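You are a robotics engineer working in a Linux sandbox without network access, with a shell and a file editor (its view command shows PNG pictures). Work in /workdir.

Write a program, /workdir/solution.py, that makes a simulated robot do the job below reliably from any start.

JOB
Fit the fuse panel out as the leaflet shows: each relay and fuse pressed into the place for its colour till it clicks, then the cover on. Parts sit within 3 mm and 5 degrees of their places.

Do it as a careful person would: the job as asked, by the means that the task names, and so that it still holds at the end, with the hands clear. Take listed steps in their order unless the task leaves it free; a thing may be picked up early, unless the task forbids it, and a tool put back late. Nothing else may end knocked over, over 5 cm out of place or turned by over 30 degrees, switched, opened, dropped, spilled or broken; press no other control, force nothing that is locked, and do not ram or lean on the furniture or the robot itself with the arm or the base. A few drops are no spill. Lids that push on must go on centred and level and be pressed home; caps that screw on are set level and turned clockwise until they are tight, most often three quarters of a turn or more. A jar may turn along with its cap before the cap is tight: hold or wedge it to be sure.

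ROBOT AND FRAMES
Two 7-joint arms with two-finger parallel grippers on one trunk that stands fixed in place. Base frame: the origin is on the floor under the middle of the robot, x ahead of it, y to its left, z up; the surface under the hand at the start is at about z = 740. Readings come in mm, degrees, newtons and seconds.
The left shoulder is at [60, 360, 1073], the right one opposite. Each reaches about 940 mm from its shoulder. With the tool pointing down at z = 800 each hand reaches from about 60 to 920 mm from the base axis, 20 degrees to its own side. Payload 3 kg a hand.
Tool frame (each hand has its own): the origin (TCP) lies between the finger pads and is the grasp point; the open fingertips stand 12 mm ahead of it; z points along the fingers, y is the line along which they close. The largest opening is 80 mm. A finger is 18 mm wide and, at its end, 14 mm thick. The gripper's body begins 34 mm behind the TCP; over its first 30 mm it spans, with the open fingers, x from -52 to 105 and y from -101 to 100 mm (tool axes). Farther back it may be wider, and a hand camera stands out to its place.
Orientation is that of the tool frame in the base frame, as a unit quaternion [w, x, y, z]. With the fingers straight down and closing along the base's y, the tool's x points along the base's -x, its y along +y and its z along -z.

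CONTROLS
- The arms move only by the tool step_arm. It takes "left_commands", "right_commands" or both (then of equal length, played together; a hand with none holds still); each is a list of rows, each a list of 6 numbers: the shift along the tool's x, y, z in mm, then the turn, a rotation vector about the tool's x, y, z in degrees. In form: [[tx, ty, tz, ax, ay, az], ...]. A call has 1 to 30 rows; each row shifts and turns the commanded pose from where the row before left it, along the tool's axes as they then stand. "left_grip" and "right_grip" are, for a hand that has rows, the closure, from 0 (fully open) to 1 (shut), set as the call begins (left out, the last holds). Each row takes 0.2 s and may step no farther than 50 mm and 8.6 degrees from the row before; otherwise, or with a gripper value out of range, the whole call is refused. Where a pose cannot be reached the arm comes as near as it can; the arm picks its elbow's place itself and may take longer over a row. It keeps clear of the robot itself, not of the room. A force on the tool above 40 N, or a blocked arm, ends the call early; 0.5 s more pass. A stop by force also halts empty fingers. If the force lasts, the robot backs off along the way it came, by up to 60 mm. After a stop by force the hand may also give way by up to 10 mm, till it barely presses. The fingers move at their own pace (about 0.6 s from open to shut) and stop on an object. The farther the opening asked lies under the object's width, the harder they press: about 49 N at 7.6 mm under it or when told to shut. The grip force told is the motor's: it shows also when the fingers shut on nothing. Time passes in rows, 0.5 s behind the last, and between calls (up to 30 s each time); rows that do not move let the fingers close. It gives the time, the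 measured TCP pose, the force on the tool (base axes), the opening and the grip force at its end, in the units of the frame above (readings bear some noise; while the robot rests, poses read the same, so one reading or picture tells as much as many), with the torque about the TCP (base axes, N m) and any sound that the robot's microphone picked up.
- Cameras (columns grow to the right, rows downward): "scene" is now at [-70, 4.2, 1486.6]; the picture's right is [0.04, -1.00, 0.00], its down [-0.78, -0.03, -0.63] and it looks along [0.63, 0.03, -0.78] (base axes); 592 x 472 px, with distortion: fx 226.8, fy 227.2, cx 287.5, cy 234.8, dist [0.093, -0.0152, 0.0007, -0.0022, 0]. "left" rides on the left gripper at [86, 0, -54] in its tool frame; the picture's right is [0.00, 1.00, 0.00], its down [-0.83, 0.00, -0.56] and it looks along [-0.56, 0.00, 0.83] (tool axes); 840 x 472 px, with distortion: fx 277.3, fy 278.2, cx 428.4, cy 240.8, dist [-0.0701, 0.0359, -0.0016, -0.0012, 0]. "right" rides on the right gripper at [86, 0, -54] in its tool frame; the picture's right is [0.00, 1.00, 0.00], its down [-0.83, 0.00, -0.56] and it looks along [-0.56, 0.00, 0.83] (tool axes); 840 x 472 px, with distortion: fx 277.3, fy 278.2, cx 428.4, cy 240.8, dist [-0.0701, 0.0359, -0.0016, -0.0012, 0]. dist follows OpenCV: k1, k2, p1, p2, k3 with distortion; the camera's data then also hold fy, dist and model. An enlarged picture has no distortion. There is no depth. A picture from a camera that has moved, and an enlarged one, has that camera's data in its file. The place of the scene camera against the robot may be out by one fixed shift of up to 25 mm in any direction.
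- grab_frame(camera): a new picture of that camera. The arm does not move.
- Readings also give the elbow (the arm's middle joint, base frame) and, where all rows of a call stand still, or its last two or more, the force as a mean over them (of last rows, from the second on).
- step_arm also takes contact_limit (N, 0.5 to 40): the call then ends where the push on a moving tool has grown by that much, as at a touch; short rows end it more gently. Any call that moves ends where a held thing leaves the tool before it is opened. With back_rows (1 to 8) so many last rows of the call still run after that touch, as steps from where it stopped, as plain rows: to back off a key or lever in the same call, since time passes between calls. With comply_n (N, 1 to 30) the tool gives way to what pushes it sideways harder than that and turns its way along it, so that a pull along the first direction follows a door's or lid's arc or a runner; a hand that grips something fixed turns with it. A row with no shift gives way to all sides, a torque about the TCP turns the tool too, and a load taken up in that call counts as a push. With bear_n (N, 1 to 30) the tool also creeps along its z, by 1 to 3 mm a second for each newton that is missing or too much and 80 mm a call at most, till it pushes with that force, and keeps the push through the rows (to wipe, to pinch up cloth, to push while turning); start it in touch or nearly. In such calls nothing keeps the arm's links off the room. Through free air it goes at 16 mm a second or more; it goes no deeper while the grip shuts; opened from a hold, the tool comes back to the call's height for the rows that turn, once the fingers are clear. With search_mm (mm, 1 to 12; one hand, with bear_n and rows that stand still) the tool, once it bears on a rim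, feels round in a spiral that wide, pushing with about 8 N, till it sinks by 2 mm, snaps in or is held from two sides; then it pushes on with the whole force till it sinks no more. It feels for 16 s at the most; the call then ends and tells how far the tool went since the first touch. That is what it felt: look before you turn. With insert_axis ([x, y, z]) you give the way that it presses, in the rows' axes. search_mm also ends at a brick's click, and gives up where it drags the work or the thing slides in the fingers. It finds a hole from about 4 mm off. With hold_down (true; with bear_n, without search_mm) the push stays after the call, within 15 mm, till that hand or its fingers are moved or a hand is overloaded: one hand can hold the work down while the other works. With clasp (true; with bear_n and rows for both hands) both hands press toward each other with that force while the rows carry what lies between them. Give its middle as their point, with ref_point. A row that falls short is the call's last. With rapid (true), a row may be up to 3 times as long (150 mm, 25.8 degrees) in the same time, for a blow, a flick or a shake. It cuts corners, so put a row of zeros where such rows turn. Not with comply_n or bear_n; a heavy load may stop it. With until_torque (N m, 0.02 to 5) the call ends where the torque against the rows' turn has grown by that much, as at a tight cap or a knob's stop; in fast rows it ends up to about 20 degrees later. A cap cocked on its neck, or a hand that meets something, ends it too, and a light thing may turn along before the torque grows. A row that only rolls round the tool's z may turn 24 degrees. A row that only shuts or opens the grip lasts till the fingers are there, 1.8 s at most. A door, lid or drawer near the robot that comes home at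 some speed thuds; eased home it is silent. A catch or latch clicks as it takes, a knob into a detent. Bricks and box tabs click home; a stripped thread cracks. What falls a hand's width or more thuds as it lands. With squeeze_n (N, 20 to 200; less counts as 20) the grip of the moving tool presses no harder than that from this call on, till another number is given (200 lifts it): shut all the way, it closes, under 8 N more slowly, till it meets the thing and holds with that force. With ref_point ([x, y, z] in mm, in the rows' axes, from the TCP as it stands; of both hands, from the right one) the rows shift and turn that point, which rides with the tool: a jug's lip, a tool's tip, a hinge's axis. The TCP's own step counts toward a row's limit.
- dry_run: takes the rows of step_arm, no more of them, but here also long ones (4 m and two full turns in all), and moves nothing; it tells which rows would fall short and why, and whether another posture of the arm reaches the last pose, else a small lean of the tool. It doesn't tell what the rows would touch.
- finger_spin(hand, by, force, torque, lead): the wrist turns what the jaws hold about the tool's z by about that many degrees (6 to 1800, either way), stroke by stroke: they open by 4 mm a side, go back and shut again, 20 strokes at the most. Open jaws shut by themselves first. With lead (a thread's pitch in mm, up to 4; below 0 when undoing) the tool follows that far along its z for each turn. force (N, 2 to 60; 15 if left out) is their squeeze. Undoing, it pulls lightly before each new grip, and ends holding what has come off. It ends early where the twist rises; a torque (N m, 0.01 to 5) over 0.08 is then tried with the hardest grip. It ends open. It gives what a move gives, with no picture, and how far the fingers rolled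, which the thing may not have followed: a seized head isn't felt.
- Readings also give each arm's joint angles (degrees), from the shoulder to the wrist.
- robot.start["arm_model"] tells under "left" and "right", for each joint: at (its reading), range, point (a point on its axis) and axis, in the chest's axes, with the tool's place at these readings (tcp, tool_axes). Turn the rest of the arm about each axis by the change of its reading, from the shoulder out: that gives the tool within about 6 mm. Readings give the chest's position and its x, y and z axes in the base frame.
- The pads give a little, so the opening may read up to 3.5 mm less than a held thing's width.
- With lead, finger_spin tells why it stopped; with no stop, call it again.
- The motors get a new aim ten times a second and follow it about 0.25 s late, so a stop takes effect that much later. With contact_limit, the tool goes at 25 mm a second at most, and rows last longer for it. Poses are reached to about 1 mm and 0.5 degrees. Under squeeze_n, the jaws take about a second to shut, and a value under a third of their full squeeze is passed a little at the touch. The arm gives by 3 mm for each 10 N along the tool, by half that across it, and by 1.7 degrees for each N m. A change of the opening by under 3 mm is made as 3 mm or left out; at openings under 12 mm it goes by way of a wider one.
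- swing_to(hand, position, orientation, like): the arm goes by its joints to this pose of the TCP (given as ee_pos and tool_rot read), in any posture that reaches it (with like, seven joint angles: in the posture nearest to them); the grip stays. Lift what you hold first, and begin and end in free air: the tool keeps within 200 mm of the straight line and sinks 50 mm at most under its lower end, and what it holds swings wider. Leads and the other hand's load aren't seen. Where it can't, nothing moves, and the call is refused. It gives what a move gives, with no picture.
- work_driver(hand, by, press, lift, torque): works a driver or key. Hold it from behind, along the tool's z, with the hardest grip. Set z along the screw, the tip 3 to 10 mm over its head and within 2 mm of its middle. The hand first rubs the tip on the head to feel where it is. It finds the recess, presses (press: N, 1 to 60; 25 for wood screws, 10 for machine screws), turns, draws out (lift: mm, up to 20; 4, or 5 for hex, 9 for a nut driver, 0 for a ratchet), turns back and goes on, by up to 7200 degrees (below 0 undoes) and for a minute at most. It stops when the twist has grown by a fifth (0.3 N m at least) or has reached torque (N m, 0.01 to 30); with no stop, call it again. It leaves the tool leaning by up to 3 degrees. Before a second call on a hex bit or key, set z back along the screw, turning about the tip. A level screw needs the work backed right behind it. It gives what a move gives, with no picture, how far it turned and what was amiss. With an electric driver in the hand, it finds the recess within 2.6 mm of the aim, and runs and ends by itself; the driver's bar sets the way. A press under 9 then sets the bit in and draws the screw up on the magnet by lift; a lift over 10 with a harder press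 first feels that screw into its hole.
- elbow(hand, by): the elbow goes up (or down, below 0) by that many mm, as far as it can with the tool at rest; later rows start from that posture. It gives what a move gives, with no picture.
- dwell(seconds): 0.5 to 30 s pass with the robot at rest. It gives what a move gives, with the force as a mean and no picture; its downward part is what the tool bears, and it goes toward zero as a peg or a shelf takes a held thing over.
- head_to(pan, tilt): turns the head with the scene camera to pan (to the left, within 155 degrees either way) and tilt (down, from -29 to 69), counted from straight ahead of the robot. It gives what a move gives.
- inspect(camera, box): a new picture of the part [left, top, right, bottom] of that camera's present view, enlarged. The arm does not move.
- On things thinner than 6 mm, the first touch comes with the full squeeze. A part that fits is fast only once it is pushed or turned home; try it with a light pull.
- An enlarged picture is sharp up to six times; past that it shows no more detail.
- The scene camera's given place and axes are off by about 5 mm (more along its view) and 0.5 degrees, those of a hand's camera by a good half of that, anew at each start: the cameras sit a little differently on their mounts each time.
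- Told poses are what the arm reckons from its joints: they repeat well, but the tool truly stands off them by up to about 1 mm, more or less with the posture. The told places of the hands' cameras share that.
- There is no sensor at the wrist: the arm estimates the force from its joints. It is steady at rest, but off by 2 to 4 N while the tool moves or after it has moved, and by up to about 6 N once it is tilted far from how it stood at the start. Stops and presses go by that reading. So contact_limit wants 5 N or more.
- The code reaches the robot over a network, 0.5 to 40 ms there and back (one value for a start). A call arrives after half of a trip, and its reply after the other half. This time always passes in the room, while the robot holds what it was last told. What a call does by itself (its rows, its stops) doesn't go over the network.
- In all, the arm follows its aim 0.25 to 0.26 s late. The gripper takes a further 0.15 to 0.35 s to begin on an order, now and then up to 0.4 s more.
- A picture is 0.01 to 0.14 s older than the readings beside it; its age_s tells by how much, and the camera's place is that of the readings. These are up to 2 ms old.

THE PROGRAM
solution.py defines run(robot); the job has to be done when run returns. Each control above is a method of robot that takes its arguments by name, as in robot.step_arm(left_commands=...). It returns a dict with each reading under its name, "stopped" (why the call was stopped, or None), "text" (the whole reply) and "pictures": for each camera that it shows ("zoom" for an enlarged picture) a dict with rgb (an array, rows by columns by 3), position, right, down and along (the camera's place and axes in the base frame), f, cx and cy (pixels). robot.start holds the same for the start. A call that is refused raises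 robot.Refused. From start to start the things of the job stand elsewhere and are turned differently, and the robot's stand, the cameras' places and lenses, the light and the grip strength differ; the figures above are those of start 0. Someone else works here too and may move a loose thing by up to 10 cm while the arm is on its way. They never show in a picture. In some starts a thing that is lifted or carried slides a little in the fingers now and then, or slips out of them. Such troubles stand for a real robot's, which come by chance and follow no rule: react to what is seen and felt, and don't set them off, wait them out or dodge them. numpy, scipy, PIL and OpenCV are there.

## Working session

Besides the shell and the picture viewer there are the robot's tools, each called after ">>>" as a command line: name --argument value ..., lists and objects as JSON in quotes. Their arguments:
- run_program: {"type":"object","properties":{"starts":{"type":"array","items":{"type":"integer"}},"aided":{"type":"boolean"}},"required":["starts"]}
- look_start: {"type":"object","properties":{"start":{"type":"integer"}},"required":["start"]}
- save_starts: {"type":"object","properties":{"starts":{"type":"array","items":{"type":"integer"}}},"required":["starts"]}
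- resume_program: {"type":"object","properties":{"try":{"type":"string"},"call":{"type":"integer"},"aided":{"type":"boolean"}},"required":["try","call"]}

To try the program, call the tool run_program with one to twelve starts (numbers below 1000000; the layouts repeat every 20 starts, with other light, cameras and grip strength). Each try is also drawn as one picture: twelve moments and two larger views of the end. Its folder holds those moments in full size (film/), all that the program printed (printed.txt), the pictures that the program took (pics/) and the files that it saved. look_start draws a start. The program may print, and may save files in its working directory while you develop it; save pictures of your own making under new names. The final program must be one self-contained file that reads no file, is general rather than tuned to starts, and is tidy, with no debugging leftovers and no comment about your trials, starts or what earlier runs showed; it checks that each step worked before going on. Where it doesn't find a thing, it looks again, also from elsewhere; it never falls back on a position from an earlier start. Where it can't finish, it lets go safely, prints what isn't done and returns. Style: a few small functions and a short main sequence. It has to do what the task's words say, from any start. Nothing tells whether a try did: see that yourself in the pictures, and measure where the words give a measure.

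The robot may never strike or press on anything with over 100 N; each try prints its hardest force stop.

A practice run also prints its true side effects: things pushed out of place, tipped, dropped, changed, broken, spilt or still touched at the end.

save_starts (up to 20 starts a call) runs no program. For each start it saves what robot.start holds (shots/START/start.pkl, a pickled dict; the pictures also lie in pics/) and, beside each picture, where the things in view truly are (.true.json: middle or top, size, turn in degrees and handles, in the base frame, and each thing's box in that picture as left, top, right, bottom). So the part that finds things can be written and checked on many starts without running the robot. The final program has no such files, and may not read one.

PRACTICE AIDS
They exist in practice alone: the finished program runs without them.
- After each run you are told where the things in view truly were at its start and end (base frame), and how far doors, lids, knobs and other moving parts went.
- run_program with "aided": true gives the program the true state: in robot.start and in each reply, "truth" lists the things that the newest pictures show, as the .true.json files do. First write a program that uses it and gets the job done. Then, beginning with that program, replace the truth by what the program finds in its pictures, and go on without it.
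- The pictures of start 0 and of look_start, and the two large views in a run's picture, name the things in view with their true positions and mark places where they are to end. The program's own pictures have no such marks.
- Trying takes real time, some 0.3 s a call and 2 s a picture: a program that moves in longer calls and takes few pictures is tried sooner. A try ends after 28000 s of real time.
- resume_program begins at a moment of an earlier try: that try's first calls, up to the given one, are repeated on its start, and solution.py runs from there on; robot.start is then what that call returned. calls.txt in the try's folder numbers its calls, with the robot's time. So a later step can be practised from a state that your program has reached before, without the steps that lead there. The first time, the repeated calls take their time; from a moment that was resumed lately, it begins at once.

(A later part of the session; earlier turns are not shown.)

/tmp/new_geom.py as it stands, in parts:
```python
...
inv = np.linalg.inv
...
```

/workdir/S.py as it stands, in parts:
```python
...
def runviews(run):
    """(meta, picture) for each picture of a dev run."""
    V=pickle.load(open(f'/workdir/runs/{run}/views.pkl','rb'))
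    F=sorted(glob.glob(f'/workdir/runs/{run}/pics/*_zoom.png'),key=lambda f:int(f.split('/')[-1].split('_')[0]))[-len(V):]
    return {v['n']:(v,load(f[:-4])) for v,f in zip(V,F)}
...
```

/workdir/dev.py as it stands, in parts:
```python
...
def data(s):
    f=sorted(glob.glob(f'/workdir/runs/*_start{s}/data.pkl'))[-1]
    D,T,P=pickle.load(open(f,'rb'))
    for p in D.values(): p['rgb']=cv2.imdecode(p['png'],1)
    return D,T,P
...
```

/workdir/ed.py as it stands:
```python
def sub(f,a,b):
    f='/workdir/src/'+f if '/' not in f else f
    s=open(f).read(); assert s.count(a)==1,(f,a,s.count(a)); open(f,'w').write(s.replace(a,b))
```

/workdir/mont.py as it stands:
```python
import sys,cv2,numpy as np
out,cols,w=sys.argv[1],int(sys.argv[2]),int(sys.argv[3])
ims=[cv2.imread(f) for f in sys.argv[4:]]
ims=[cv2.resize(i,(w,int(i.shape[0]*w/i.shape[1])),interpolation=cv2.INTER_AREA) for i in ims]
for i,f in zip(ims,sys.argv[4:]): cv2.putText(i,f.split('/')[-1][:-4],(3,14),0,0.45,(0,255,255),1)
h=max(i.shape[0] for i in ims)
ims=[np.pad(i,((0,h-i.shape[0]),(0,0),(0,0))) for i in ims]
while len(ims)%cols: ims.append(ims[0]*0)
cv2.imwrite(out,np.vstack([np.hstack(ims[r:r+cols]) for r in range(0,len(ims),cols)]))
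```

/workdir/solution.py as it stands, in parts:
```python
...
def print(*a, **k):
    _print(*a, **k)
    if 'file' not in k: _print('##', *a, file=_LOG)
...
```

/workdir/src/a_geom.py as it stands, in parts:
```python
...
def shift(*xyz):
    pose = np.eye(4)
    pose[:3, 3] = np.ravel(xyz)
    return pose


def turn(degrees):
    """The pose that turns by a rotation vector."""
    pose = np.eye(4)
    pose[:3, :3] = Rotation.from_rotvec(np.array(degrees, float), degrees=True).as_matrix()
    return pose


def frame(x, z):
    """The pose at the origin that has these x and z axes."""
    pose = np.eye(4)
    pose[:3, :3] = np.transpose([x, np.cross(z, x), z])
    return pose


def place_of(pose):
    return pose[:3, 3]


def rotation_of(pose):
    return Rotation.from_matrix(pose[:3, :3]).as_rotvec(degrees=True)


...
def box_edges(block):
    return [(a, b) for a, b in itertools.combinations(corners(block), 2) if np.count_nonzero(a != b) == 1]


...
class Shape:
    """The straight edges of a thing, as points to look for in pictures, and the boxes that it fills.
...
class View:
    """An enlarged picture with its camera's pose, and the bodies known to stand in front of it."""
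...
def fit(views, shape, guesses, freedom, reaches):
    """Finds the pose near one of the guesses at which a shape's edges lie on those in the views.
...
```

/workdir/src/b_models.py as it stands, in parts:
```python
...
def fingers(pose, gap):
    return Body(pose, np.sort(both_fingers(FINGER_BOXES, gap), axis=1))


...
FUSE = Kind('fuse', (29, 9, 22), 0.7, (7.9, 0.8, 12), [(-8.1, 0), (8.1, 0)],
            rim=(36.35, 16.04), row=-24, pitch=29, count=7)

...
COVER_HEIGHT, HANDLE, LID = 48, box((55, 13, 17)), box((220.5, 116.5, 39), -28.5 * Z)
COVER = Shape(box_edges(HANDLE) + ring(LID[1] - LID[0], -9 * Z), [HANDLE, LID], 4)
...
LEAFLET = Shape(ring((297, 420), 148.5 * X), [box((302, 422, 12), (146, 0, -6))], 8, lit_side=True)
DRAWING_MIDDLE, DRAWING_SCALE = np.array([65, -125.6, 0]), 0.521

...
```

```bash
cd /workdir; cat x_cover.txt; cat z_dev.txt; cat ed.py; cat S.py; cat pl.py; cat t_plan.py; ls runs | tail -5; ls runs/021_start0; cat runs/021_start0/log.txt | head -80
```

```text
def _run(robot):
    arms = get_ready(robot)
    scene = Scene(locate_panel(arms))
    scene.slots = [Slot(c,k,so) for c,(k,so) in zip('white purple purple teal green red yellow blue yellow orange green'.split(),[(k,so) for k in (RELAY,FUSE) for so in k.sockets])]
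    scene.seated = {n: scene.seat(s) for n,s in enumerate(scene.slots)}
    survey(arms, scene)
    fit_cover(arms, scene)


# ================= DEV ONLY
import pickle as _pk, traceback as _tb, time as _time
np.set_printoptions(precision=2, suppress=True, linewidth=200)
_LOG = open('log.txt', 'w')
def _log(*a): print(*a, file=_LOG); _LOG.flush()
_print = print
def print(*a, **k):
    _print(*a, **k)
    if 'file' not in k: _print('##', *a, file=_LOG)
class _Robot:
    def __init__(s, r): s._r, s.n, s.start, s.Refused, s.last, s.pics = r, 0, r.start, r.Refused, r.start, {}
    def __getattr__(s, name):
        def call(**k):
            r = getattr(s._r, name)(**k); s.n += 1
            h = 'left' if 'left_commands' in k or k.get('hand') == 'left' or k.get('camera') == 'left' else 'right'
            opts = {a: (len(b) if a.endswith('commands') else round(b, 2) if isinstance(b, float) else b) for a, b in k.items() if a not in ('like', 'orientation')}
            if h + '_ee_pos' in r:
                s.last = r
                ex = [l for l in r['text'].split('\n') if l and not l.startswith(('left', 'right', 'chest', 'head', 'clock', 'truth'))]
                _log(s.n, 't%.0f' % r['clock'], name[:5], *[f'{a.replace("_commands","")}={b}' for a, b in opts.items()], '->', r[h + '_ee_pos'], 'F', r[h + '_wrist_force'], 'gap', r[h + '_finger_gap'], 'q', np.round(r[h + '_joint angles']).astype(int).tolist(), r['stopped'] or '', ex or '')
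            else:
                _log(s.n, name, opts, r['text'][:300] if name == 'dry_run' else '')
            return r
        return call
_VIEWS = []
def _wrap(name, show):
    f = globals()[name]
    def g(*a, **k):
        t = _time.process_time(); r = f(*a, **k); _log('   >', name, show(r, *a), '%.1fs' % (_time.process_time() - t)); return r
    globals()[name] = g
_wrap('best_of', lambda r, fits, least: [(round(f.score, 2), round(f.evidence)) for f in fits] + [None if r is None else place_of(r)])
_wrap('choose_grasp', lambda r, *a: (r[0].arm.name, round(r[0].cost, 1), r[0].width, r[0].opening, place_of(r[0].pose), r[1]))
_wrap('find_parts', lambda r, *a: ' '.join('%s%s' % (p.colour, place_of(p.pose).round()) for p in r))
_wrap('calibrated_camera', lambda r, *a: None if r is None else (place_of(r), rotation_of(inv(CAMERA) @ r)))
_picture = Arm.picture
def _pic(self, target, radius):
    p = _picture(self, target, radius)
    _VIEWS.append(dict(n=self.robot.n, hand=self.name, tool=self.pose, camera=self.camera, gap=self.gap, f=p['f'], cx=p['cx'], cy=p['cy'], target=target))
    return p
Arm.picture = _pic
_run = run
def run(robot):
    try: _run(_Robot(robot))
    except Exception: print(_tb.format_exc())
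    _pk.dump(_VIEWS, open('views.pkl', 'wb'))
def sub(f,a,b):
    f='/workdir/src/'+f if '/' not in f else f
    s=open(f).read(); assert s.count(a)==1,(f,a,s.count(a)); open(f,'w').write(s.replace(a,b))
import glob,pickle,time
for f in sorted(glob.glob('/workdir/src/*.py')): exec(compile(open(f).read(),f,'exec'))
from dev import data,montage,load
CAL=pickle.load(open('/workdir/cal.pkl','rb'))
def toolT(t):
    M=np.eye(4); M[:3,:3]=t[1]; M[:3,3]=t[0]; return M
def dview(d,s):
    x=CAL[s,d['hand']]; M=toolT(d['tool'])
    return View(d,M@nudge(CAMERA,x[:6]),[hand(M,d['gap'])._replace(boxes=hand(M,d['gap']).boxes[:6])])
def draw(view,shape,pose,im=None,col=(255,0,255),r=1):
    im=view.rgb.astype(np.uint8).copy() if im is None else im
    for u in view.project(find_edges(view,shape,pose,1)[0]): cv2.circle(im,(int(round(u[0])),int(round(u[1]))),r,col,-1)
    return im
def runviews(run):
    """(meta, picture) for each picture of a dev run."""
    V=pickle.load(open(f'/workdir/runs/{run}/views.pkl','rb'))
    F=sorted(glob.glob(f'/workdir/runs/{run}/pics/*_zoom.png'),key=lambda f:int(f.split('/')[-1].split('_')[0]))[-len(V):]
    return {v['n']:(v,load(f[:-4])) for v,f in zip(V,F)}
def big(view,shape,pose,reach=1,k=3,crop=None):
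    im=cv2.resize(view.rgb,None,fx=k,fy=k,interpolation=cv2.INTER_CUBIC).clip(0,255).astype(np.uint8)
    p,n,o,c=find_edges(view,shape,pose,reach); u=view.project(p)
    for a,b,cc in zip(u,u+n*o[:,None],c):
        cv2.circle(im,tuple(((a+.5)*k).astype(int)),2,(255,0,255),-1)
        if cc>4: cv2.circle(im,tuple(((b+.5)*k).astype(int)),1,(255,255,0),-1)
    lo=((u.min(0)-12)*k).clip(0).astype(int); hi=((u.max(0)+12)*k).astype(int)
    return im[lo[1]:hi[1],lo[0]:hi[0]]
import sys,re,glob
# compact push log: python pl.py run [full]
for run in sys.argv[1].split(','):
  for f in sorted(glob.glob(f'/workdir/runs/{run}*/log.txt')):
    print('==',f.split('/')[-2]); P=[]
    for l in open(f):
        l=l.rstrip()
        if l.startswith('   p '): P.append(l)
        elif l.startswith('   held') or l.startswith('   CLICK') or l.startswith('##'):
            if P:
                v=[[float(x) for x in re.findall(r'-?\d+\.?\d*',p)[:6]] for p in P]
                rim=min(v,key=lambda a:abs(a[2]-4.5))
                if len(sys.argv)>2: print('\n'.join(P))
                print('      start',v[0][:3],'at4.5',rim[:2],'F',rim[3:6],'peak',max(a[5] for a in v),'n',len(v),'low',min(a[2] for a in v))
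                P=[]
            print(re.sub(r'\s+',' ',l))
from t_parts import *
st=pickle.load(open('shots/0/start.pkl','rb'))
arms=[Arm(None,st,n) for n in ('left','right')]; arms[0].other,arms[1].other=arms[1],arms[0]
print([a.wrist(a.pose) for a in arms],st['left_joint angles'],st['right_joint angles'])
for s in map(int,sys.argv[1:]):
    sc=cached(s); out=[]; t0=time.time()
    for n,slot in enumerate(sc.slots):
        c=[p for p in sc.loose if p.colour==slot.colour] or [p for p in sc.loose if lookalikes(p.colour)==lookalikes(slot.colour)]
        if not c: out.append('MISSING'); continue
        p=c[0]; givers=[a for a in arms if a.other.reaches(sc.seat(slot).pose@fitting_grip())]
        try:
            g,d=choose_grasp(arms,givers,p,sc)
            if not d: laying_pose(g.arm,givers,p.kind,inv(g.pose)@p.pose,g.width,sc,sc.obstacles(but=p))
            room=clearance(hand(g.pose,g.opening),sc.obstacles(but=p))
            out.append(g.arm.name[0]+('' if d else '*%d/%d'%(g.width,np.degrees(np.arccos(-g.pose[2,2]))))+('(%.1f)'%room if room<3 else '')+('!' if not givers else ''))
        except Trouble as e: out.append('FAIL%s%s'%(slot.colour,place_of(p.pose).round()))
        sc.loose=[q for q in sc.loose if q is not p]; sc.seated[n]=sc.seat(slot)
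    print(s,' '.join(out),'%.0fs'%(time.time()-t0))
017_start0
018_start0
019_start0
020_start0
021_start0
calls.txt
film
film.png
log.txt
pics
printed.txt
solution.py
views.pkl
1 t716 step_ left=1 -> [399.5, 469.9, 1009.8] F [0.5, -0.2, 1.3] gap 42.9 q [-15, -29, -3, 158, -2, 52, -16]  ['stops so far: 2, the hardest at 44 N']
2 t717 step_ left=1 left_grip=0.62 -> [399.6, 469.9, 1009.8] F [0.4, 0.7, 0.6] gap 29.7 q [-15, -29, -3, 158, -2, 52, -16]  ['stops so far: 2, the hardest at 44 N']
3 inspect {'camera': 'left', 'box': [290, 284, 566, 439]} 
   > calibrated_camera (array([ 85.25,  -1.64, -54.63]), array([-0.04, -0.01, -0.16])) 0.1s
4 t718 step_ right=1 -> [399.9, -470.1, 1010.0] F [-2.4, -1.8, -0.4] gap 13.8 q [-13, -30, -6, 157, -3, 52, -16]  ['stops so far: 2, the hardest at 44 N']
5 t719 step_ right=1 right_grip=0.62 -> [400.0, -470.1, 1010.0] F [-2.5, -1.7, -0.4] gap 30.0 q [-13, -30, -6, 157, -3, 52, -16]  ['stops so far: 2, the hardest at 44 N']
6 inspect {'camera': 'right', 'box': [290, 284, 566, 439]} 
   > calibrated_camera (array([ 87.56,   0.84, -56.23]), array([0.03, 0.13, 0.13])) 0.1s
7 t723 step_ left=12 left_grip=0.0 -> [660.0, 51.0, 1067.4] F [-1.3, -1.2, -0.3] gap 79.9 q [12, 34, 20, 70, -4, 89, 30]  ['stops so far: 2, the hardest at 44 N']
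8 inspect {'camera': 'left', 'box': [166, 34, 690, 328]} 
   > best_of [(np.float64(0.66), 134), array([576.75, -50.81, 776.48])] 0.0s
9 t726 step_ left=5 left_grip=0.0 -> [622.3, -50.3, 910.3] F [-0.2, 1.7, -1.8] gap 79.9 q [19, 47, 22, 73, -6, 76, 38]  ['stops so far: 2, the hardest at 44 N']
10 inspect {'camera': 'left', 'box': [251, 81, 608, 282]} 
   > best_of [(np.float64(0.7), 150), None] 0.0s
11 t730 step_ left=13 -> [400.0, 470.2, 1009.4] F [-0.3, -0.9, 0.1] gap 79.9 q [-16, -29, -2, 157, -2, 52, -17]  ['stops so far: 2, the hardest at 44 N']
12 t732 step_ right=12 right_grip=0.0 -> [660.8, -49.9, 1068.9] F [-3.5, -0.8, -3.1] gap 79.9 q [13, 34, 18, 70, -3, 89, 29]  ['stops so far: 2, the hardest at 44 N']
13 inspect {'camera': 'right', 'box': [166, 35, 686, 327]} 
   > best_of [(np.float64(0.62), 121), array([576.21, -49.19, 774.35])] 0.0s
14 t734 step_ right=4 right_grip=0.0 -> [635.5, -48.8, 905.1] F [-0.8, -1.8, -2.2] gap 79.9 q [13, 42, 17, 81, -1, 78, 28]  ['stops so far: 2, the hardest at 44 N']
15 t735 step_ right=1 right_grip=0.0 -> [635.9, -48.8, 900.7] F [-2.0, -1.2, -2.4] gap 79.9 q [13, 43, 17, 80, -1, 78, 28]  ['stops so far: 2, the hardest at 44 N']
16 inspect {'camera': 'right', 'box': [246, 81, 604, 282]} 
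   > best_of [(np.float64(0.71), 157), array([577.16, -50.07, 776.29])] 0.0s
17 t738 step_ right=11 -> [398.8, -470.5, 1009.7] F [-2.4, -1.8, -0.6] gap 79.9 q [-15, -30, -3, 158, -2, 52, -17]  ['stops so far: 2, the hardest at 44 N']
18 t741 step_ left=7 left_grip=0.0 -> [455.3, 211.1, 1057.6] F [0.8, 0.2, -0.5] gap 79.9 q [-2, -8, 19, 127, 9, 82, 13]  ['stops so far: 2, the hardest at 44 N']
19 t741 step_ left=1 left_grip=0.0 -> [457.4, 209.9, 1057.8] F [0.7, 0.1, -0.2] gap 79.9 q [-2, -8, 19, 127, 9, 82, 13]  ['stops so far: 2, the hardest at 44 N']
20 inspect {'camera': 'left', 'box': [171, 33, 689, 324]} 
21 t743 step_ left=6 left_grip=0.0 -> [718.5, 211.4, 1066.9] F [-1.1, 1.4, -1.0] gap 79.9 q [1, 35, 16, 68, -5, 92, 16]  ['stops so far: 2, the hardest at 44 N']
22 t744 step_ left=1 left_grip=0.0 -> [718.8, 208.4, 1067.4] F [0.4, 1.4, -1.9] gap 79.9 q [2, 35, 16, 68, -6, 91, 16]  ['stops so far: 2, the hardest at 44 N']
23 t744 step_ left=1 left_grip=0.0 -> [717.8, 210.3, 1067.7] F [-0.7, 0.0, -0.7] gap 79.9 q [1, 34, 16, 69, -5, 91, 15]  ['stops so far: 2, the hardest at 44 N']
24 inspect {'camera': 'left', 'box': [174, 36, 687, 323]} 
25 t747 step_ left=10 -> [400.6, 470.5, 1007.5] F [1.3, 1.6, -0.4] gap 79.9 q [-20, -29, 2, 158, 2, 51, -19]  ['stops so far: 2, the hardest at 44 N']
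26 t749 step_ left=1 -> [400.3, 469.4, 1009.7] F [0.6, 0.8, -1.5] gap 79.9 q [-20, -30, 2, 158, 1, 52, -19]  ['stops so far: 2, the hardest at 44 N']
27 t750 step_ right=4 right_grip=0.0 -> [457.0, -309.6, 1056.9] F [-1.2, -0.8, -2.1] gap 79.9 q [-6, -11, 11, 130, 4, 83, 4]  ['stops so far: 2, the hardest at 44 N']
28 inspect {'camera': 'right', 'box': [169, 36, 684, 326]} 
29 t752 step_ right=6 right_grip=0.0 -> [718.0, -310.6, 1066.0] F [-0.2, -1.4, -1.4] gap 79.9 q [-3, 31, 10, 74, -4, 90, 7]  ['stops so far: 2, the hardest at 44 N']
30 t752 step_ right=1 right_grip=0.0 -> [718.4, -310.3, 1067.5] F [-2.3, -2.2, -2.3] gap 79.9 q [-3, 30, 10, 74, -4, 89, 7]  ['stops so far: 2, the hardest at 44 N']
31 inspect {'camera': 'right', 'box': [172, 37, 681, 324]} 
32 t756 step_ right=9 -> [401.3, -470.3, 1008.1] F [-2.3, -0.5, 0.3] gap 79.9 q [-17, -29, -1, 158, 0, 51, -18]  ['stops so far: 2, the hardest at 44 N']
33 t757 step_ right=1 -> [399.5, -470.3, 1010.6] F [-1.7, -0.2, -1.7] gap 79.9 q [-18, -30, 0, 158, -1, 52, -17]  ['stops so far: 2, the hardest at 44 N']
   > best_of [(np.float64(0.95), 112), array([791.81, -38.31, 745.22])] 0.0s
   > best_of [(np.float64(0.58), 78), array([ 757.24, -442.21,  789.24])] 0.0s
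   > find_parts  0.5s
34 t764 step_ right=20 right_grip=0.25 -> [756.6, -443.2, 884.6] F [-2.5, -1.4, -1.5] gap 59.9 q [-5, 39, -2, 90, 1, 52, -118]  ['stops so far: 2, the hardest at 44 N']
35 inspect {'camera': 'right', 'box': [113, 47, 734, 395]} 
   > best_of [(np.float64(0.61), 64), array([ 759.76, -445.12,  788.12])] 0.0s
36 t766 step_ right=4 right_grip=0.68 -> [759.0, -446.6, 816.1] F [-3.4, -0.4, -0.9] gap 25.9 q [-6, 46, -1, 88, 1, 46, -117]  ['stops so far: 2, the hardest at 44 N']
37 t766 step_ right=1 right_grip=0.68 -> [759.1, -445.3, 814.2] F [-2.2, 0.8, -1.0] gap 25.9 q [-6, 46, -1, 88, 1, 46, -118]  ['stops so far: 2, the hardest at 44 N']
38 t768 step_ right=5 contact_limit=12 -> [759.2, -445.3, 792.3] F [-2.6, -0.8, -0.6] gap 25.9 q [-6, 49, -1, 88, 1, 44, -118]  ['stops so far: 2, the hardest at 44 N']
39 t769 step_ right=1 right_grip=1.0 -> [759.1, -445.4, 792.3] F [-2.9, -0.5, -1.1] gap 13.8 q [-6, 49, -1, 88, 1, 44, -118]  ['stops so far: 2, the hardest at 44 N']
40 t770 step_ right=6 -> [759.4, -445.0, 862.5] F [-2.1, -2.5, -4.4] gap 13.8 q [-5, 41, -2, 89, 2, 50, -118]  ['stops so far: 2, the hardest at 44 N']
41 t777 step_ right=28 -> [575.2, -50.6, 864.2] F [-2.1, -0.7, -1.6] gap 13.8 q [25, 26, 6, 116, -4, 38, -57]  ['stops so far: 2, the hardest at 44 N']
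42 inspect {'camera': 'right', 'box': [14, 12, 832, 472]} 
43 t778 step_ right=5 -> [575.3, -50.6, 830.3] F [-2.7, -0.7, -2.2] gap 13.8 q [25, 30, 6, 116, -5, 35, -56]  ['stops so far: 2, the hardest at 44 N']
44 inspect {'camera': 'right', 'box': [14, 12, 832, 472]} 
45 inspect {'camera': 'right', 'box': [249, 250, 597, 446]} 
46 t779 step_ right=1 -> [576.3, -49.4, 828.6] F [-3.0, -0.7, -1.5] gap 13.8 q [25, 30, 6, 115, -5, 35, -55]  ['stops so far: 2, the hardest at 44 N']
47 t780 step_ right=1 -> [576.0, -51.1, 825.4] F [-2.2, -1.2, -2.0] gap 13.8 q [25, 30, 6, 116, -5, 34, -56]  ['stops so far: 2, the hardest at 44 N']
48 t780 step_ right=1 -> [576.2, -49.0, 823.8] F [-1.7, -1.7, -1.1] gap 13.8 q [26, 31, 6, 115, -6, 34, -55]  ['stops so far: 2, the hardest at 44 N']
   p [-0.01  0.87  9.34] [0. 0. 0.] [ 2.  -0.3  0.2] 0
49 t781 step_ right=1 -> [576.4, -50.2, 821.3] F [-3.8, -1.3, -0.9] gap 13.8 q [25, 31, 6, 116, -6, 34, -55]  ['stops so far: 2, the hardest at 44 N']
   p [ 0.19 -0.33  6.84] [-2.1  0.4  0.2] [ 1.8 -0.   0.2] 0
50 t782 step_ right=1 -> [575.8, -50.6, 818.8] F [-4.2, -2.3, -0.1] gap 13.8 q [26, 31, 5, 115, -6, 34, -55]  ['stops so far: 2, the hardest at 44 N']
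   p [-0.56 -0.88  4.34] [-2.5 -0.6  1. ] [2.2 0.7 0.2] 0
51 t782 step_ right=1 -> [575.8, -50.4, 818.2] F [-7.8, -5.2, 4.2] gap 13.8 q [26, 31, 5, 115, -6, 34, -55]  ['stops so far: 2, the hardest at 44 N']
   p [-0.56 -0.82  3.74] [-6.1 -3.5  5.3] [ 2.8  1.3 -1.7] 0
52 t783 step_ right=1 -> [575.8, -50.4, 818.2] F [-10.0, -6.7, 10.4] gap 13.8 q [26, 31, 5, 115, -6, 34, -55]  ['stops so far: 2, the hardest at 44 N']
   p [-0.49 -0.75  3.74] [-8.3 -5.  11.5] [ 2.2  1.5 -4.2] 0
53 t784 step_ right=1 -> [575.8, -50.4, 818.2] F [-3.0, -6.3, 12.0] gap 13.8 q [26, 31, 5, 115, -6, 34, -55]  ['stops so far: 2, the hardest at 44 N']
   p [-0.49 -0.75  3.74] [-1.3 -4.6 13.1] [-0.5  1.  -6.7] 0
54 t784 step_ right=1 -> [575.8, -50.4, 818.2] F [-5.5, -7.3, 18.5] gap 13.8 q [26, 31, 5, 115, -6, 34, -55]  ['stops so far: 2, the hardest at 44 N']
   p [-0.41 -0.68  3.74] [-3.8 -5.6 19.6] [ 0.   0.9 -9.2] 0
55 t785 step_ right=1 -> [575.8, -50.4, 818.2] F [-7.1, -8.5, 22.0] gap 13.8 q [26, 31, 5, 115, -6, 34, -55]  ['stops so far: 2, the hardest at 44 N']
   p [-0.27 -0.68  3.75] [-5.4 -6.8 23.1] [ -0.2   1.  -11.7] 0
56 t786 step_ right=1 -> [575.8, -50.4, 818.2] F [-7.3, -9.7, 28.6] gap 13.8 q [26, 31, 5, 116, -6, 33, -55]  ['stops so far: 2, the hardest at 44 N']
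   p [-0.19 -0.6   3.75] [-5.6 -8.  29.7] [ -1.7   1.1 -14.2] [1. 0. 0.]
57 t786 step_ right=1 -> [575.8, -50.4, 818.1] F [-11.2, -11.2, 33.1] gap 13.8 q [26, 31, 5, 116, -6, 33, -55]  ['stops so far: 2, the hardest at 44 N']
   p [-0.19 -0.45  3.65] [-9.5 -9.5 34.2] [ -0.3   1.3 -16.2] [1. 0. 0.]
58 t787 step_ right=1 -> [575.8, -50.4, 818.1] F [-10.0, -8.7, 31.0] gap 13.8 q [26, 31, 5, 116, -6, 33, -55]  ['stops so far: 2, the hardest at 44 N']
   p [-0.19 -0.45  3.65] [-8.3 -7.  32.1] [  0.    0.5 -15.9] [1. 0. 0.]
59 t788 step_ right=1 -> [575.8, -50.4, 818.1] F [-14.0, -9.7, 33.6] gap 13.8 q [26, 31, 6, 116, -6, 33, -55]  ['stops so far: 2, the hardest at 44 N']
```

```bash
cd /workdir && ls shots/0; cat shots/0/pics/*scene*.true.json | head -80; tail -20 runs/021_start0/calls.txt
```

```text
pics
start.pkl
{"time_s": 0.0, "things": [{"name": "fuse panel cover", "centre": [759.0, -443.0, 768.0], "size": [221.0, 117.0, 57.0], "yaw": 110.0, "tilt": 0, "foot_top_z": [740.0, 797.0], "box": [362, 184, 422, 216]}, {"name": "green blade fuse", "centre": [605.0, 437.0, 744.0], "size": [9.0, 29.0, 34.0], "yaw": 82.0, "tilt": 90, "foot_top_z": [740.0, 749.0], "box": [190, 219, 200, 226]}, {"name": "red blade fuse", "centre": [690.0, 359.0, 744.0], "size": [9.0, 29.0, 34.0], "yaw": 98.0, "tilt": 90, "foot_top_z": [740.0, 749.0], "box": [214, 206, 222, 212]}, {"name": "yellow blade fuse", "centre": [717.0, 124.0, 744.0], "size": [9.0, 29.0, 34.0], "yaw": -47.0, "tilt": 90, "foot_top_z": [740.0, 749.0], "box": [264, 203, 273, 210]}, {"name": "blue blade fuse", "centre": [415.0, 58.0, 744.0], "size": [9.0, 29.0, 34.0], "yaw": 68.0, "tilt": 90, "foot_top_z": [740.0, 749.0], "box": [274, 257, 284, 266]}, {"name": "yellow blade fuse", "centre": [652.0, 212.0, 744.0], "size": [9.0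, 29.0, 34.0], "yaw": -32.0, "tilt": 90, "foot_top_z": [740.0, 749.0], "box": [243, 213, 252, 220]}, {"name": "orange blade fuse", "centre": [373.0, 132.0, 744.0], "size": [9.0, 29.0, 34.0], "yaw": 0.0, "tilt": 90, "foot_top_z": [740.0, 749.0], "box": [254, 266, 262, 275]}, {"name": "green blade fuse", "centre": [655.0, 123.0, 744.0], "size": [9.0, 29.0, 34.0], "yaw": -20.0, "tilt": 90, "foot_top_z": [740.0, 749.0], "box": [264, 212, 272, 220]}, {"name": "white plug-in relay", "centre": [626.0, -230.0, 751.0], "size": [22.0, 28.0, 36.0], "yaw": -137.0, "tilt": 90, "foot_top_z": [740.0, 762.0], "box": [342, 216, 352, 225]}, {"name": "purple plug-in relay", "centre": [722.0, -223.0, 751.0], "size": [22.0, 28.0, 36.0], "yaw": 46.0, "tilt": 90, "foot_top_z": [740.0, 762.0], "box": [339, 202, 349, 210]}, {"name": "purple plug-in relay", "centre": [734.0, -35.0, 751.0], "size": [22.0, 28.0, 36.0], "yaw": -8.0, "tilt": 90, "foot_top_z": [740.0, 762.0], "box": [299, 200, 306, 207]}, {"name": "teal plug-in relay", "centre": [461.0, -69.0, 751.0], "size": [22.0, 28.0, 36.0], "yaw": -120.0, "tilt": 90, "foot_top_z": [740.0, 762.0], "box": [306, 245, 317, 255]}, {"name": "relay strip", "centre": [535.0, -335.0, 749.0], "size": [194.0, 52.0, 19.0], "yaw": -90.0, "tilt": 0, "foot_top_z": [740.0, 759.0], "box": [351, 231, 404, 246]}, {"name": "fuse strip", "centre": [565.0, 255.0, 749.0], "size": [236.0, 52.0, 19.0], "yaw": -90.0, "tilt": 0, "foot_top_z": [740.0, 759.0], "box": [205, 222, 263, 236]}, {"name": "leaflet", "centre": [889.0, -38.0, 873.0], "size": [420.0, 193.0, 265.0], "yaw": -90.0, "tilt": 0, "foot_top_z": [740.0, 1005.0], "box": [259, 125, 355, 197]}]}635 806.8 s step_arm
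636 807.5 s step_arm
637 808.2 s step_arm
638 808.9 s step_arm
639 809.6 s step_arm
640 810.3 s step_arm
641 811.0 s step_arm
642 811.7 s step_arm
643 812.6 s step_arm
644 813.3 s step_arm
645 814.0 s step_arm
646 814.7 s step_arm
647 815.4 s step_arm
648 816.1 s step_arm
649 816.8 s step_arm
650 818.4 s step_arm
651 819.3 s step_arm
652 822.2 s step_arm
653 822.9 s step_arm
654 822.9 s inspect
```

```bash
cd /workdir && grep '^   p' runs/021_start0/log.txt | tail -45; tail -8 runs/021_start0/log.txt; ls start0/pics runs/021_start0/pics | head -40
```

```text
   p [-0.49 -0.75  3.74] [-1.3 -4.6 13.1] [-0.5  1.  -6.7] 0
   p [-0.41 -0.68  3.74] [-3.8 -5.6 19.6] [ 0.   0.9 -9.2] 0
   p [-0.27 -0.68  3.75] [-5.4 -6.8 23.1] [ -0.2   1.  -11.7] 0
   p [-0.19 -0.6   3.75] [-5.6 -8.  29.7] [ -1.7   1.1 -14.2] [1. 0. 0.]
   p [-0.19 -0.45  3.65] [-9.5 -9.5 34.2] [ -0.3   1.3 -16.2] [1. 0. 0.]
   p [-0.19 -0.45  3.65] [-8.3 -7.  32.1] [  0.    0.5 -15.9] [1. 0. 0.]
   p [-0.19 -0.45  3.65] [-12.3  -8.   34.7] [  0.6   0.5 -16.9] [-1. -0. -0.]
   p [-0.8  -0.91  1.05] [14.3 -2.1 20.4] [ -8.    1.5 -13.6] 0
   p [ 0.25 -0.96  0.85] [-2.2  2.4  2.2] [0. 0. 0.] 0
   p [ 0.4  -0.96  0.85] [-2.9 -2.2  7.4] [-0.6  1.2 -2.5] 0
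   p [ 0.4  -0.96  0.75] [-2.1 -2.7 13.6] [-2.4  2.  -4.9] 0
   p [ 0.3  -0.96  0.75] [ 5.8 -8.  16.6] [-5.4  4.  -7.4] 0
   p [ 0.45 -0.96  0.76] [  1.3 -10.1  21.6] [-4.7  4.1 -9.9] 0
   p [ 0.45 -0.96  0.76] [ 5.3 -9.9 26.2] [ -7.1   4.  -12.4] 0
   p [ 0.52 -0.89  0.76] [  6.  -10.4  29.2] [ -8.1   4.  -14.9] [-1. -0. -0.]
   p [ 0.67 -0.89  0.77] [10.5 -9.8 32.5] [-10.5   3.7 -17.1] [-1. -0. -0.]
   p [ 0.65 -0.82  0.77] [12.4 -9.4 33.5] [-10.4   3.8 -17.7] [0. 1. 0.]
   p [ 0.65 -0.82  0.77] [  9.3 -10.7  35.1] [ -9.3   4.1 -17.8] [0. 1. 0.]
   p [ 0.65 -0.82  0.77] [  9.4 -10.9  34.4] [ -9.5   3.8 -17.4] [0. 1. 0.]
   p [ 0.65 -0.82  0.77] [ 9.8 -7.9 33.8] [ -9.7   3.4 -17.2] [-0. -1. -0.]
   p [-0.38 -0.74  0.77] [ 9.  -1.7 31.7] [ -8.8  -1.4 -17.6] [-0. -1. -0.]
   p [-0.38 -0.74  0.77] [-4.8  3.7 37.8] [ -2.8  -4.1 -19.5] [-0. -1. -0.]
   p [ 0.52 -0.99  0.86] [-1.4  1.1  1.2] [0. 0. 0.] 0
   p [ 0.35 -0.91  0.86] [-2.  -2.5  7.2] [-0.5  1.  -2.5] 0
   p [ 0.32 -0.99  0.86] [ 0.4 -2.1 10.2] [-1.8  1.6 -5. ] 0
   p [ 0.32 -0.99  0.86] [ 0.8 -6.9 15.3] [-2.7  3.  -7.5] 0
   p [ 0.32 -0.99  0.86] [ 1.7 -8.  20.6] [ -4.    3.2 -10. ] 0
   p [ 0.47 -0.89  0.87] [  1.3 -11.2  25.7] [ -5.3   3.9 -12.5] 0
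   p [ 0.55 -0.82  0.87] [ 8.8 -9.8 28.2] [ -8.1   3.3 -15. ] 0
   p [ 0.77 -0.74  0.88] [  7.  -11.   32.9] [ -8.2   3.2 -17.5] [1. 0. 0.]
   p [ 0.6  -0.82  0.86] [-5.5 -0.6  2.5] [0. 0. 0.] 0
   p [ 0.6  -0.82  0.86] [-0.8 -1.9  5.2] [-1.5  0.6 -2.5] 0
   p [ 0.5  -0.82  0.86] [-0.5 -2.4 10.1] [-2.5  1.1 -5. ] 0
   p [ 0.57 -0.89  0.87] [ 3.1 -6.2 15. ] [-4.4  1.9 -7.5] 0
   p [ 0.45 -0.82  0.87] [ 5.2 -5.3 18.6] [ -5.4   1.9 -10. ] 0
   p [ 0.45 -0.82  0.87] [ 3.2 -8.5 23.6] [ -5.6   2.8 -12.5] 0
   p [ 0.52 -0.89  0.87] [  3.1 -12.4  29.9] [ -7.1   3.1 -15. ] [1. 0. 0.]
   p [ 0.52 -0.89  0.87] [ -6.8 -11.5  35.7] [ -3.2   1.9 -16.7] [1. 0. 0.]
   p [ 0.52 -0.89  0.87] [ -8.9 -11.5  34.4] [ -2.2   1.4 -15.8] [-1. -0. -0.]
   p [-0.13 -0.74  0.98] [11.2 -2.5 27.4] [ -9.4   0.8 -15.3] 0
   p [ 0.52 -0.79  0.96] [-1.7 -0.1  5.2] [0. 0. 0.] 0
   p [ 0.52 -0.79  0.96] [-0.1 -2.4  9.7] [-1.1  0.8 -2.5] 0
   p [ 0.52 -0.79  0.96] [ 2.7 -5.4 14.7] [-2.6  1.4 -5. ] 0
   p [ 0.42 -0.79  0.96] [ 3.4 -6.1 20.4] [-3.5  1.2 -7.5] 0
   p [ 0.57 -0.79  0.97] [ 1.9 -7.1 24.2] [ -4.3   1.7 -10. ] 0
98 t816 step_ right=1 -> [575.9, -51.1, 815.4] F [5.9, -10.3, 27.7] gap 13.8 q [24, 31, 6, 116, -7, 32, -54]  ['stops so far: 6, the hardest at 45 N']
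## False
99 t817 step_ right=1 -> [575.1, -51.1, 815.6] F [-2.1, -1.7, 3.4] gap 13.8 q [24, 31, 6, 116, -7, 31, -54]  ['stops so far: 6, the hardest at 45 N']
100 t818 step_ right=1 right_grip=0.67 -> [575.1, -51.1, 815.6] F [-1.2, -1.9, 1.1] gap 26.7 q [24, 31, 6, 116, -7, 32, -54]  ['stops so far: 6, the hardest at 45 N']
101 t819 step_ right=2 -> [573.6, -51.2, 864.4] F [-0.7, -2.3, -1.3] gap 26.7 q [24, 25, 7, 118, -6, 36, -54]  ['stops so far: 6, the hardest at 45 N']
102 t822 step_ right=12 right_grip=0.0 -> [634.8, -49.9, 922.8] F [-3.2, -0.1, -1.5] gap 79.9 q [28, 39, -3, 81, 11, 80, 22]  ['stops so far: 6, the hardest at 45 N']
103 t823 step_ right=1 right_grip=0.0 -> [637.4, -49.9, 925.2] F [-2.1, -1.3, -2.0] gap 79.9 q [28, 40, -3, 79, 11, 81, 21]  ['stops so far: 6, the hardest at 45 N']
104 inspect {'camera': 'right', 'box': [232, 71, 621, 289]} 
runs/021_start0/pics:
604_zoom.json
604_zoom.png
607_zoom.json
607_zoom.png
609_zoom.json
609_zoom.png
612_zoom.json
612_zoom.png
615_zoom.json
615_zoom.png
618_zoom.json
618_zoom.png
622_zoom.json
622_zoom.png
626_zoom.json
626_zoom.png
630_zoom.json
630_zoom.png
633_zoom.json
633_zoom.png
638_zoom.json
638_zoom.png
645_zoom.json
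645_zoom.png
647_zoom.json
647_zoom.png
648_zoom.json
648_zoom.png
708_zoom.json
708_zoom.png

start0/pics:
000_left.json
000_left.png
000_right.json
000_right.png
000_scene.json
000_scene.png
```

```bash
cd /workdir && python -c "
from PIL import Image
im=Image.open('start0/pics/000_scene.png'); print(im.size)
im=Image.open('runs/021_start0/film.png'); print(im.size)
"; cat runs/021_start0/printed.txt | tail -30; ls runs/021_start0/film; ls /workdir
```

```text
(592, 472)
(1280, 1000)
False
00_0s.png
01_37s.png
02_59s.png
03_95s.png
04_143s.png
05_208s.png
06_258s.png
07_361s.png
08_497s.png
09_652s.png
10_726s.png
11_823s.png
S.py
__pycache__
build
cal.pkl
calib2.py
calib3.py
calib_cover.py
calib_panel.py
calib_part.py
calib_part2.py
calib_part3.py
col.py
dev.py
ed.py
finger.pkl
lib0.py
mont.py
old
pics
pl.py
runs
shots
solution.py
src
start0
t_big.py
t_col.py
t_cov.py
t_held.py
t_held2.py
t_held3.py
t_hh.py
t_parts.py
t_plan.py
t_show.py
v
x_cover.txt
z_dev.txt
```

View /workdir/runs/021_start0/pics/708_zoom.png

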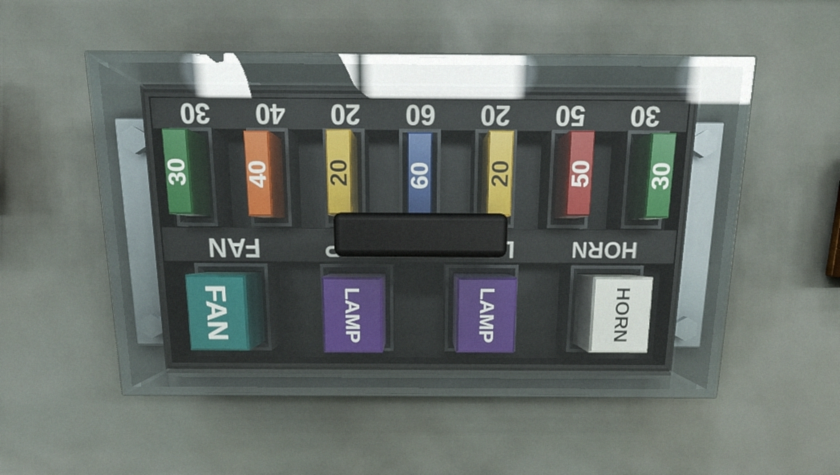

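```bash
cd /workdir && cat dev.py | head -40; ls v | head -50; ls pics | head
```

```text
import json,cv2,numpy as np
def load(p):
    d=json.load(open(p+'.json')); d={k:(np.array(v,float) if isinstance(v,list) and k!='things' else v) for k,v in d.items()}
    d['rgb']=cv2.imread(p+'.png')[:,:,::-1].copy(); return d
def ray(c,u,v): return c['along']+(u-c['cx'])/c['f']*c['right']+(v-c['cy'])/c['f']*c['down']
def onz(c,u,v,z):
    r=ray(c,u,v); return c['position']+r*(z-c['position'][2])/r[2]
def tri(*obs):
    A=0;b=0
    for c,u,v in obs:
        r=ray(c,u,v); r=r/np.linalg.norm(r); M=np.eye(3)-np.outer(r,r); A=A+M; b=b+M@c['position']
    return np.linalg.solve(A,b)
np.set_printoptions(precision=2,suppress=True,linewidth=160)
import pickle,glob
def data(s):
    f=sorted(glob.glob(f'/workdir/runs/*_start{s}/data.pkl'))[-1]
    D,T,P=pickle.load(open(f,'rb'))
    for p in D.values(): p['rgb']=cv2.imdecode(p['png'],1)
    return D,T,P
def montage(ims,cols,w,out='/workdir/v/a.png',names=None):
    ims=[np.ascontiguousarray(cv2.resize(i if i.ndim==3 else np.dstack([i]*3),(w,int(i.shape[0]*w/i.shape[1])),interpolation=cv2.INTER_AREA)) for i in ims]
    for i,f in zip(ims,names or []): cv2.putText(i,str(f),(3,14),0,0.45,(255,255,0),1)
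    h=max(i.shape[0] for i in ims)
    ims=[np.pad(i,((0,h-i.shape[0]),(0,0),(0,0))) for i in ims]
    while len(ims)%cols: ims.append(ims[0]*0)
    cv2.imwrite(out,np.vstack([np.hstack(ims[r:r+cols]) for r in range(0,len(ims),cols)])[:,:,::-1])
a.png
b.png
scenes0.png
scenes1.png
```

```bash
cd /workdir && python -c "
from dev import *
D,T,P=data(0)
print(D.keys())
cv2.imwrite('v/a.png',D['leaflet']['rgb'][:,:,::-1])
"
```

```text
dict_keys(['left_f30', 'left_f80', 'left_near', 'left_far', 'right_f30', 'right_f80', 'right_near', 'right_far', 'left_p0', 'left_p1', 'left_p2', 'left_p3', 'left_p4', 'leaflet', 'right_p0', 'right_p1', 'right_p2', 'right_p3', 'right_p4', 'cover'])
```

View /workdir/v/a.png

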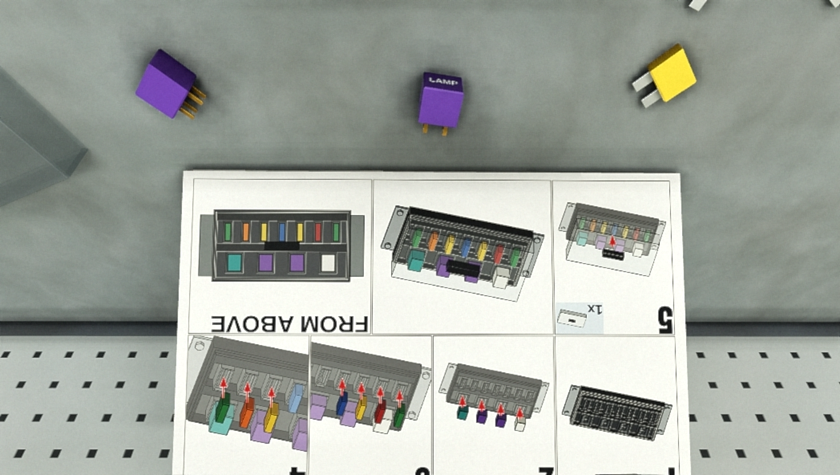

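```bash
cd /workdir && grep -c heard runs/021_start0/log.txt; python -c "
from PIL import Image
im=Image.open('runs/021_start0/film.png'); print(im.size)
im.crop((0,500,1280,1000)).save('v/a.png')
"
```

```text
0
(1280, 1000)
```

View /workdir/v/a.png

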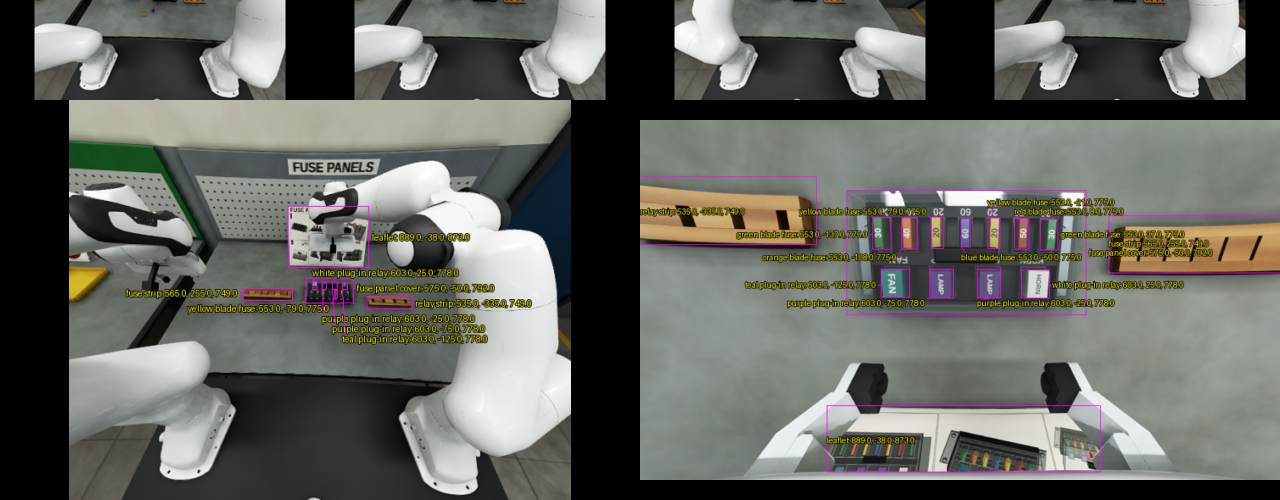

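```bash
cd /workdir && python - <<'E'
from ed import sub
sub('b_models.py',"row=26,","row=28,")
sub('b_models.py',"row=-24,","row=-22,")
sub('b_models.py',"np.array([65, -125.6, 0])","np.array([64, -125.6, 0])")
E
cat > t_cov2.py <<'E'
from S import *
R=runviews('021_start0')
print(R.keys())
ks=list(R)
for n in ks[-4:-1]:
    v,p=R[n]
    view=View(p,v['camera'],[fingers(np.eye(4),v['gap']+1)])
    print(n,v['tool'][:3,3],v['f'])
    exp=shift(0,0,-4.5)@frame(X,-Z)
    for sh,name in ((COVER,'cover'),(Shape(box_edges(HANDLE),[HANDLE,LID],2),'handle')):
        g=[shift(x,0,0)@turn(sw*Y)@exp for x in (-4,0,4) for sw in (-4,0,4)]
        f=fit([view],sh,g,[4,0.7,3,0.7,3,1],[5,3,2,1.5,1,1])
        print(name,f.score,place_of(f.pose),rotation_of(inv(exp)@f.pose))
E
python t_cov2.py; python mont.py v/a.png 2 640 runs/021_start0/pics/647_zoom.png runs/021_start0/pics/648_zoom.png
```

```text
dict_keys([3, 6, 8, 10, 13, 16, 20, 24, 28, 31, 35, 42, 44, 45, 104])
42 [575.2 -50.6 864.2] 277.7
cover 0.4037429756073414 [ 0.37 -0.03  2.36] [ 0.18 -2.81  0.08]
handle 0.697155142835525 [ 1.38 -0.01  1.55] [ 0.1  -3.98  0.08]
44 [575.3 -50.6 830.3] 277.7
cover 0.40428841413901134 [ 0.1  -0.07  2.6 ] [ 0.34 -2.73  0.05]
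handle 0.6993400824090401 [ 1.09 -0.01  1.73] [ 0.05 -3.89  0.09]
45 [575.3 -50.6 830.3] 644.7
cover 0.41666917743562765 [0.75 0.14 1.69] [-0.57 -1.92  0.19]
handle 0.7693295363956808 [0.99 0.05 1.93] [ 0.03 -3.43  0.03]
```

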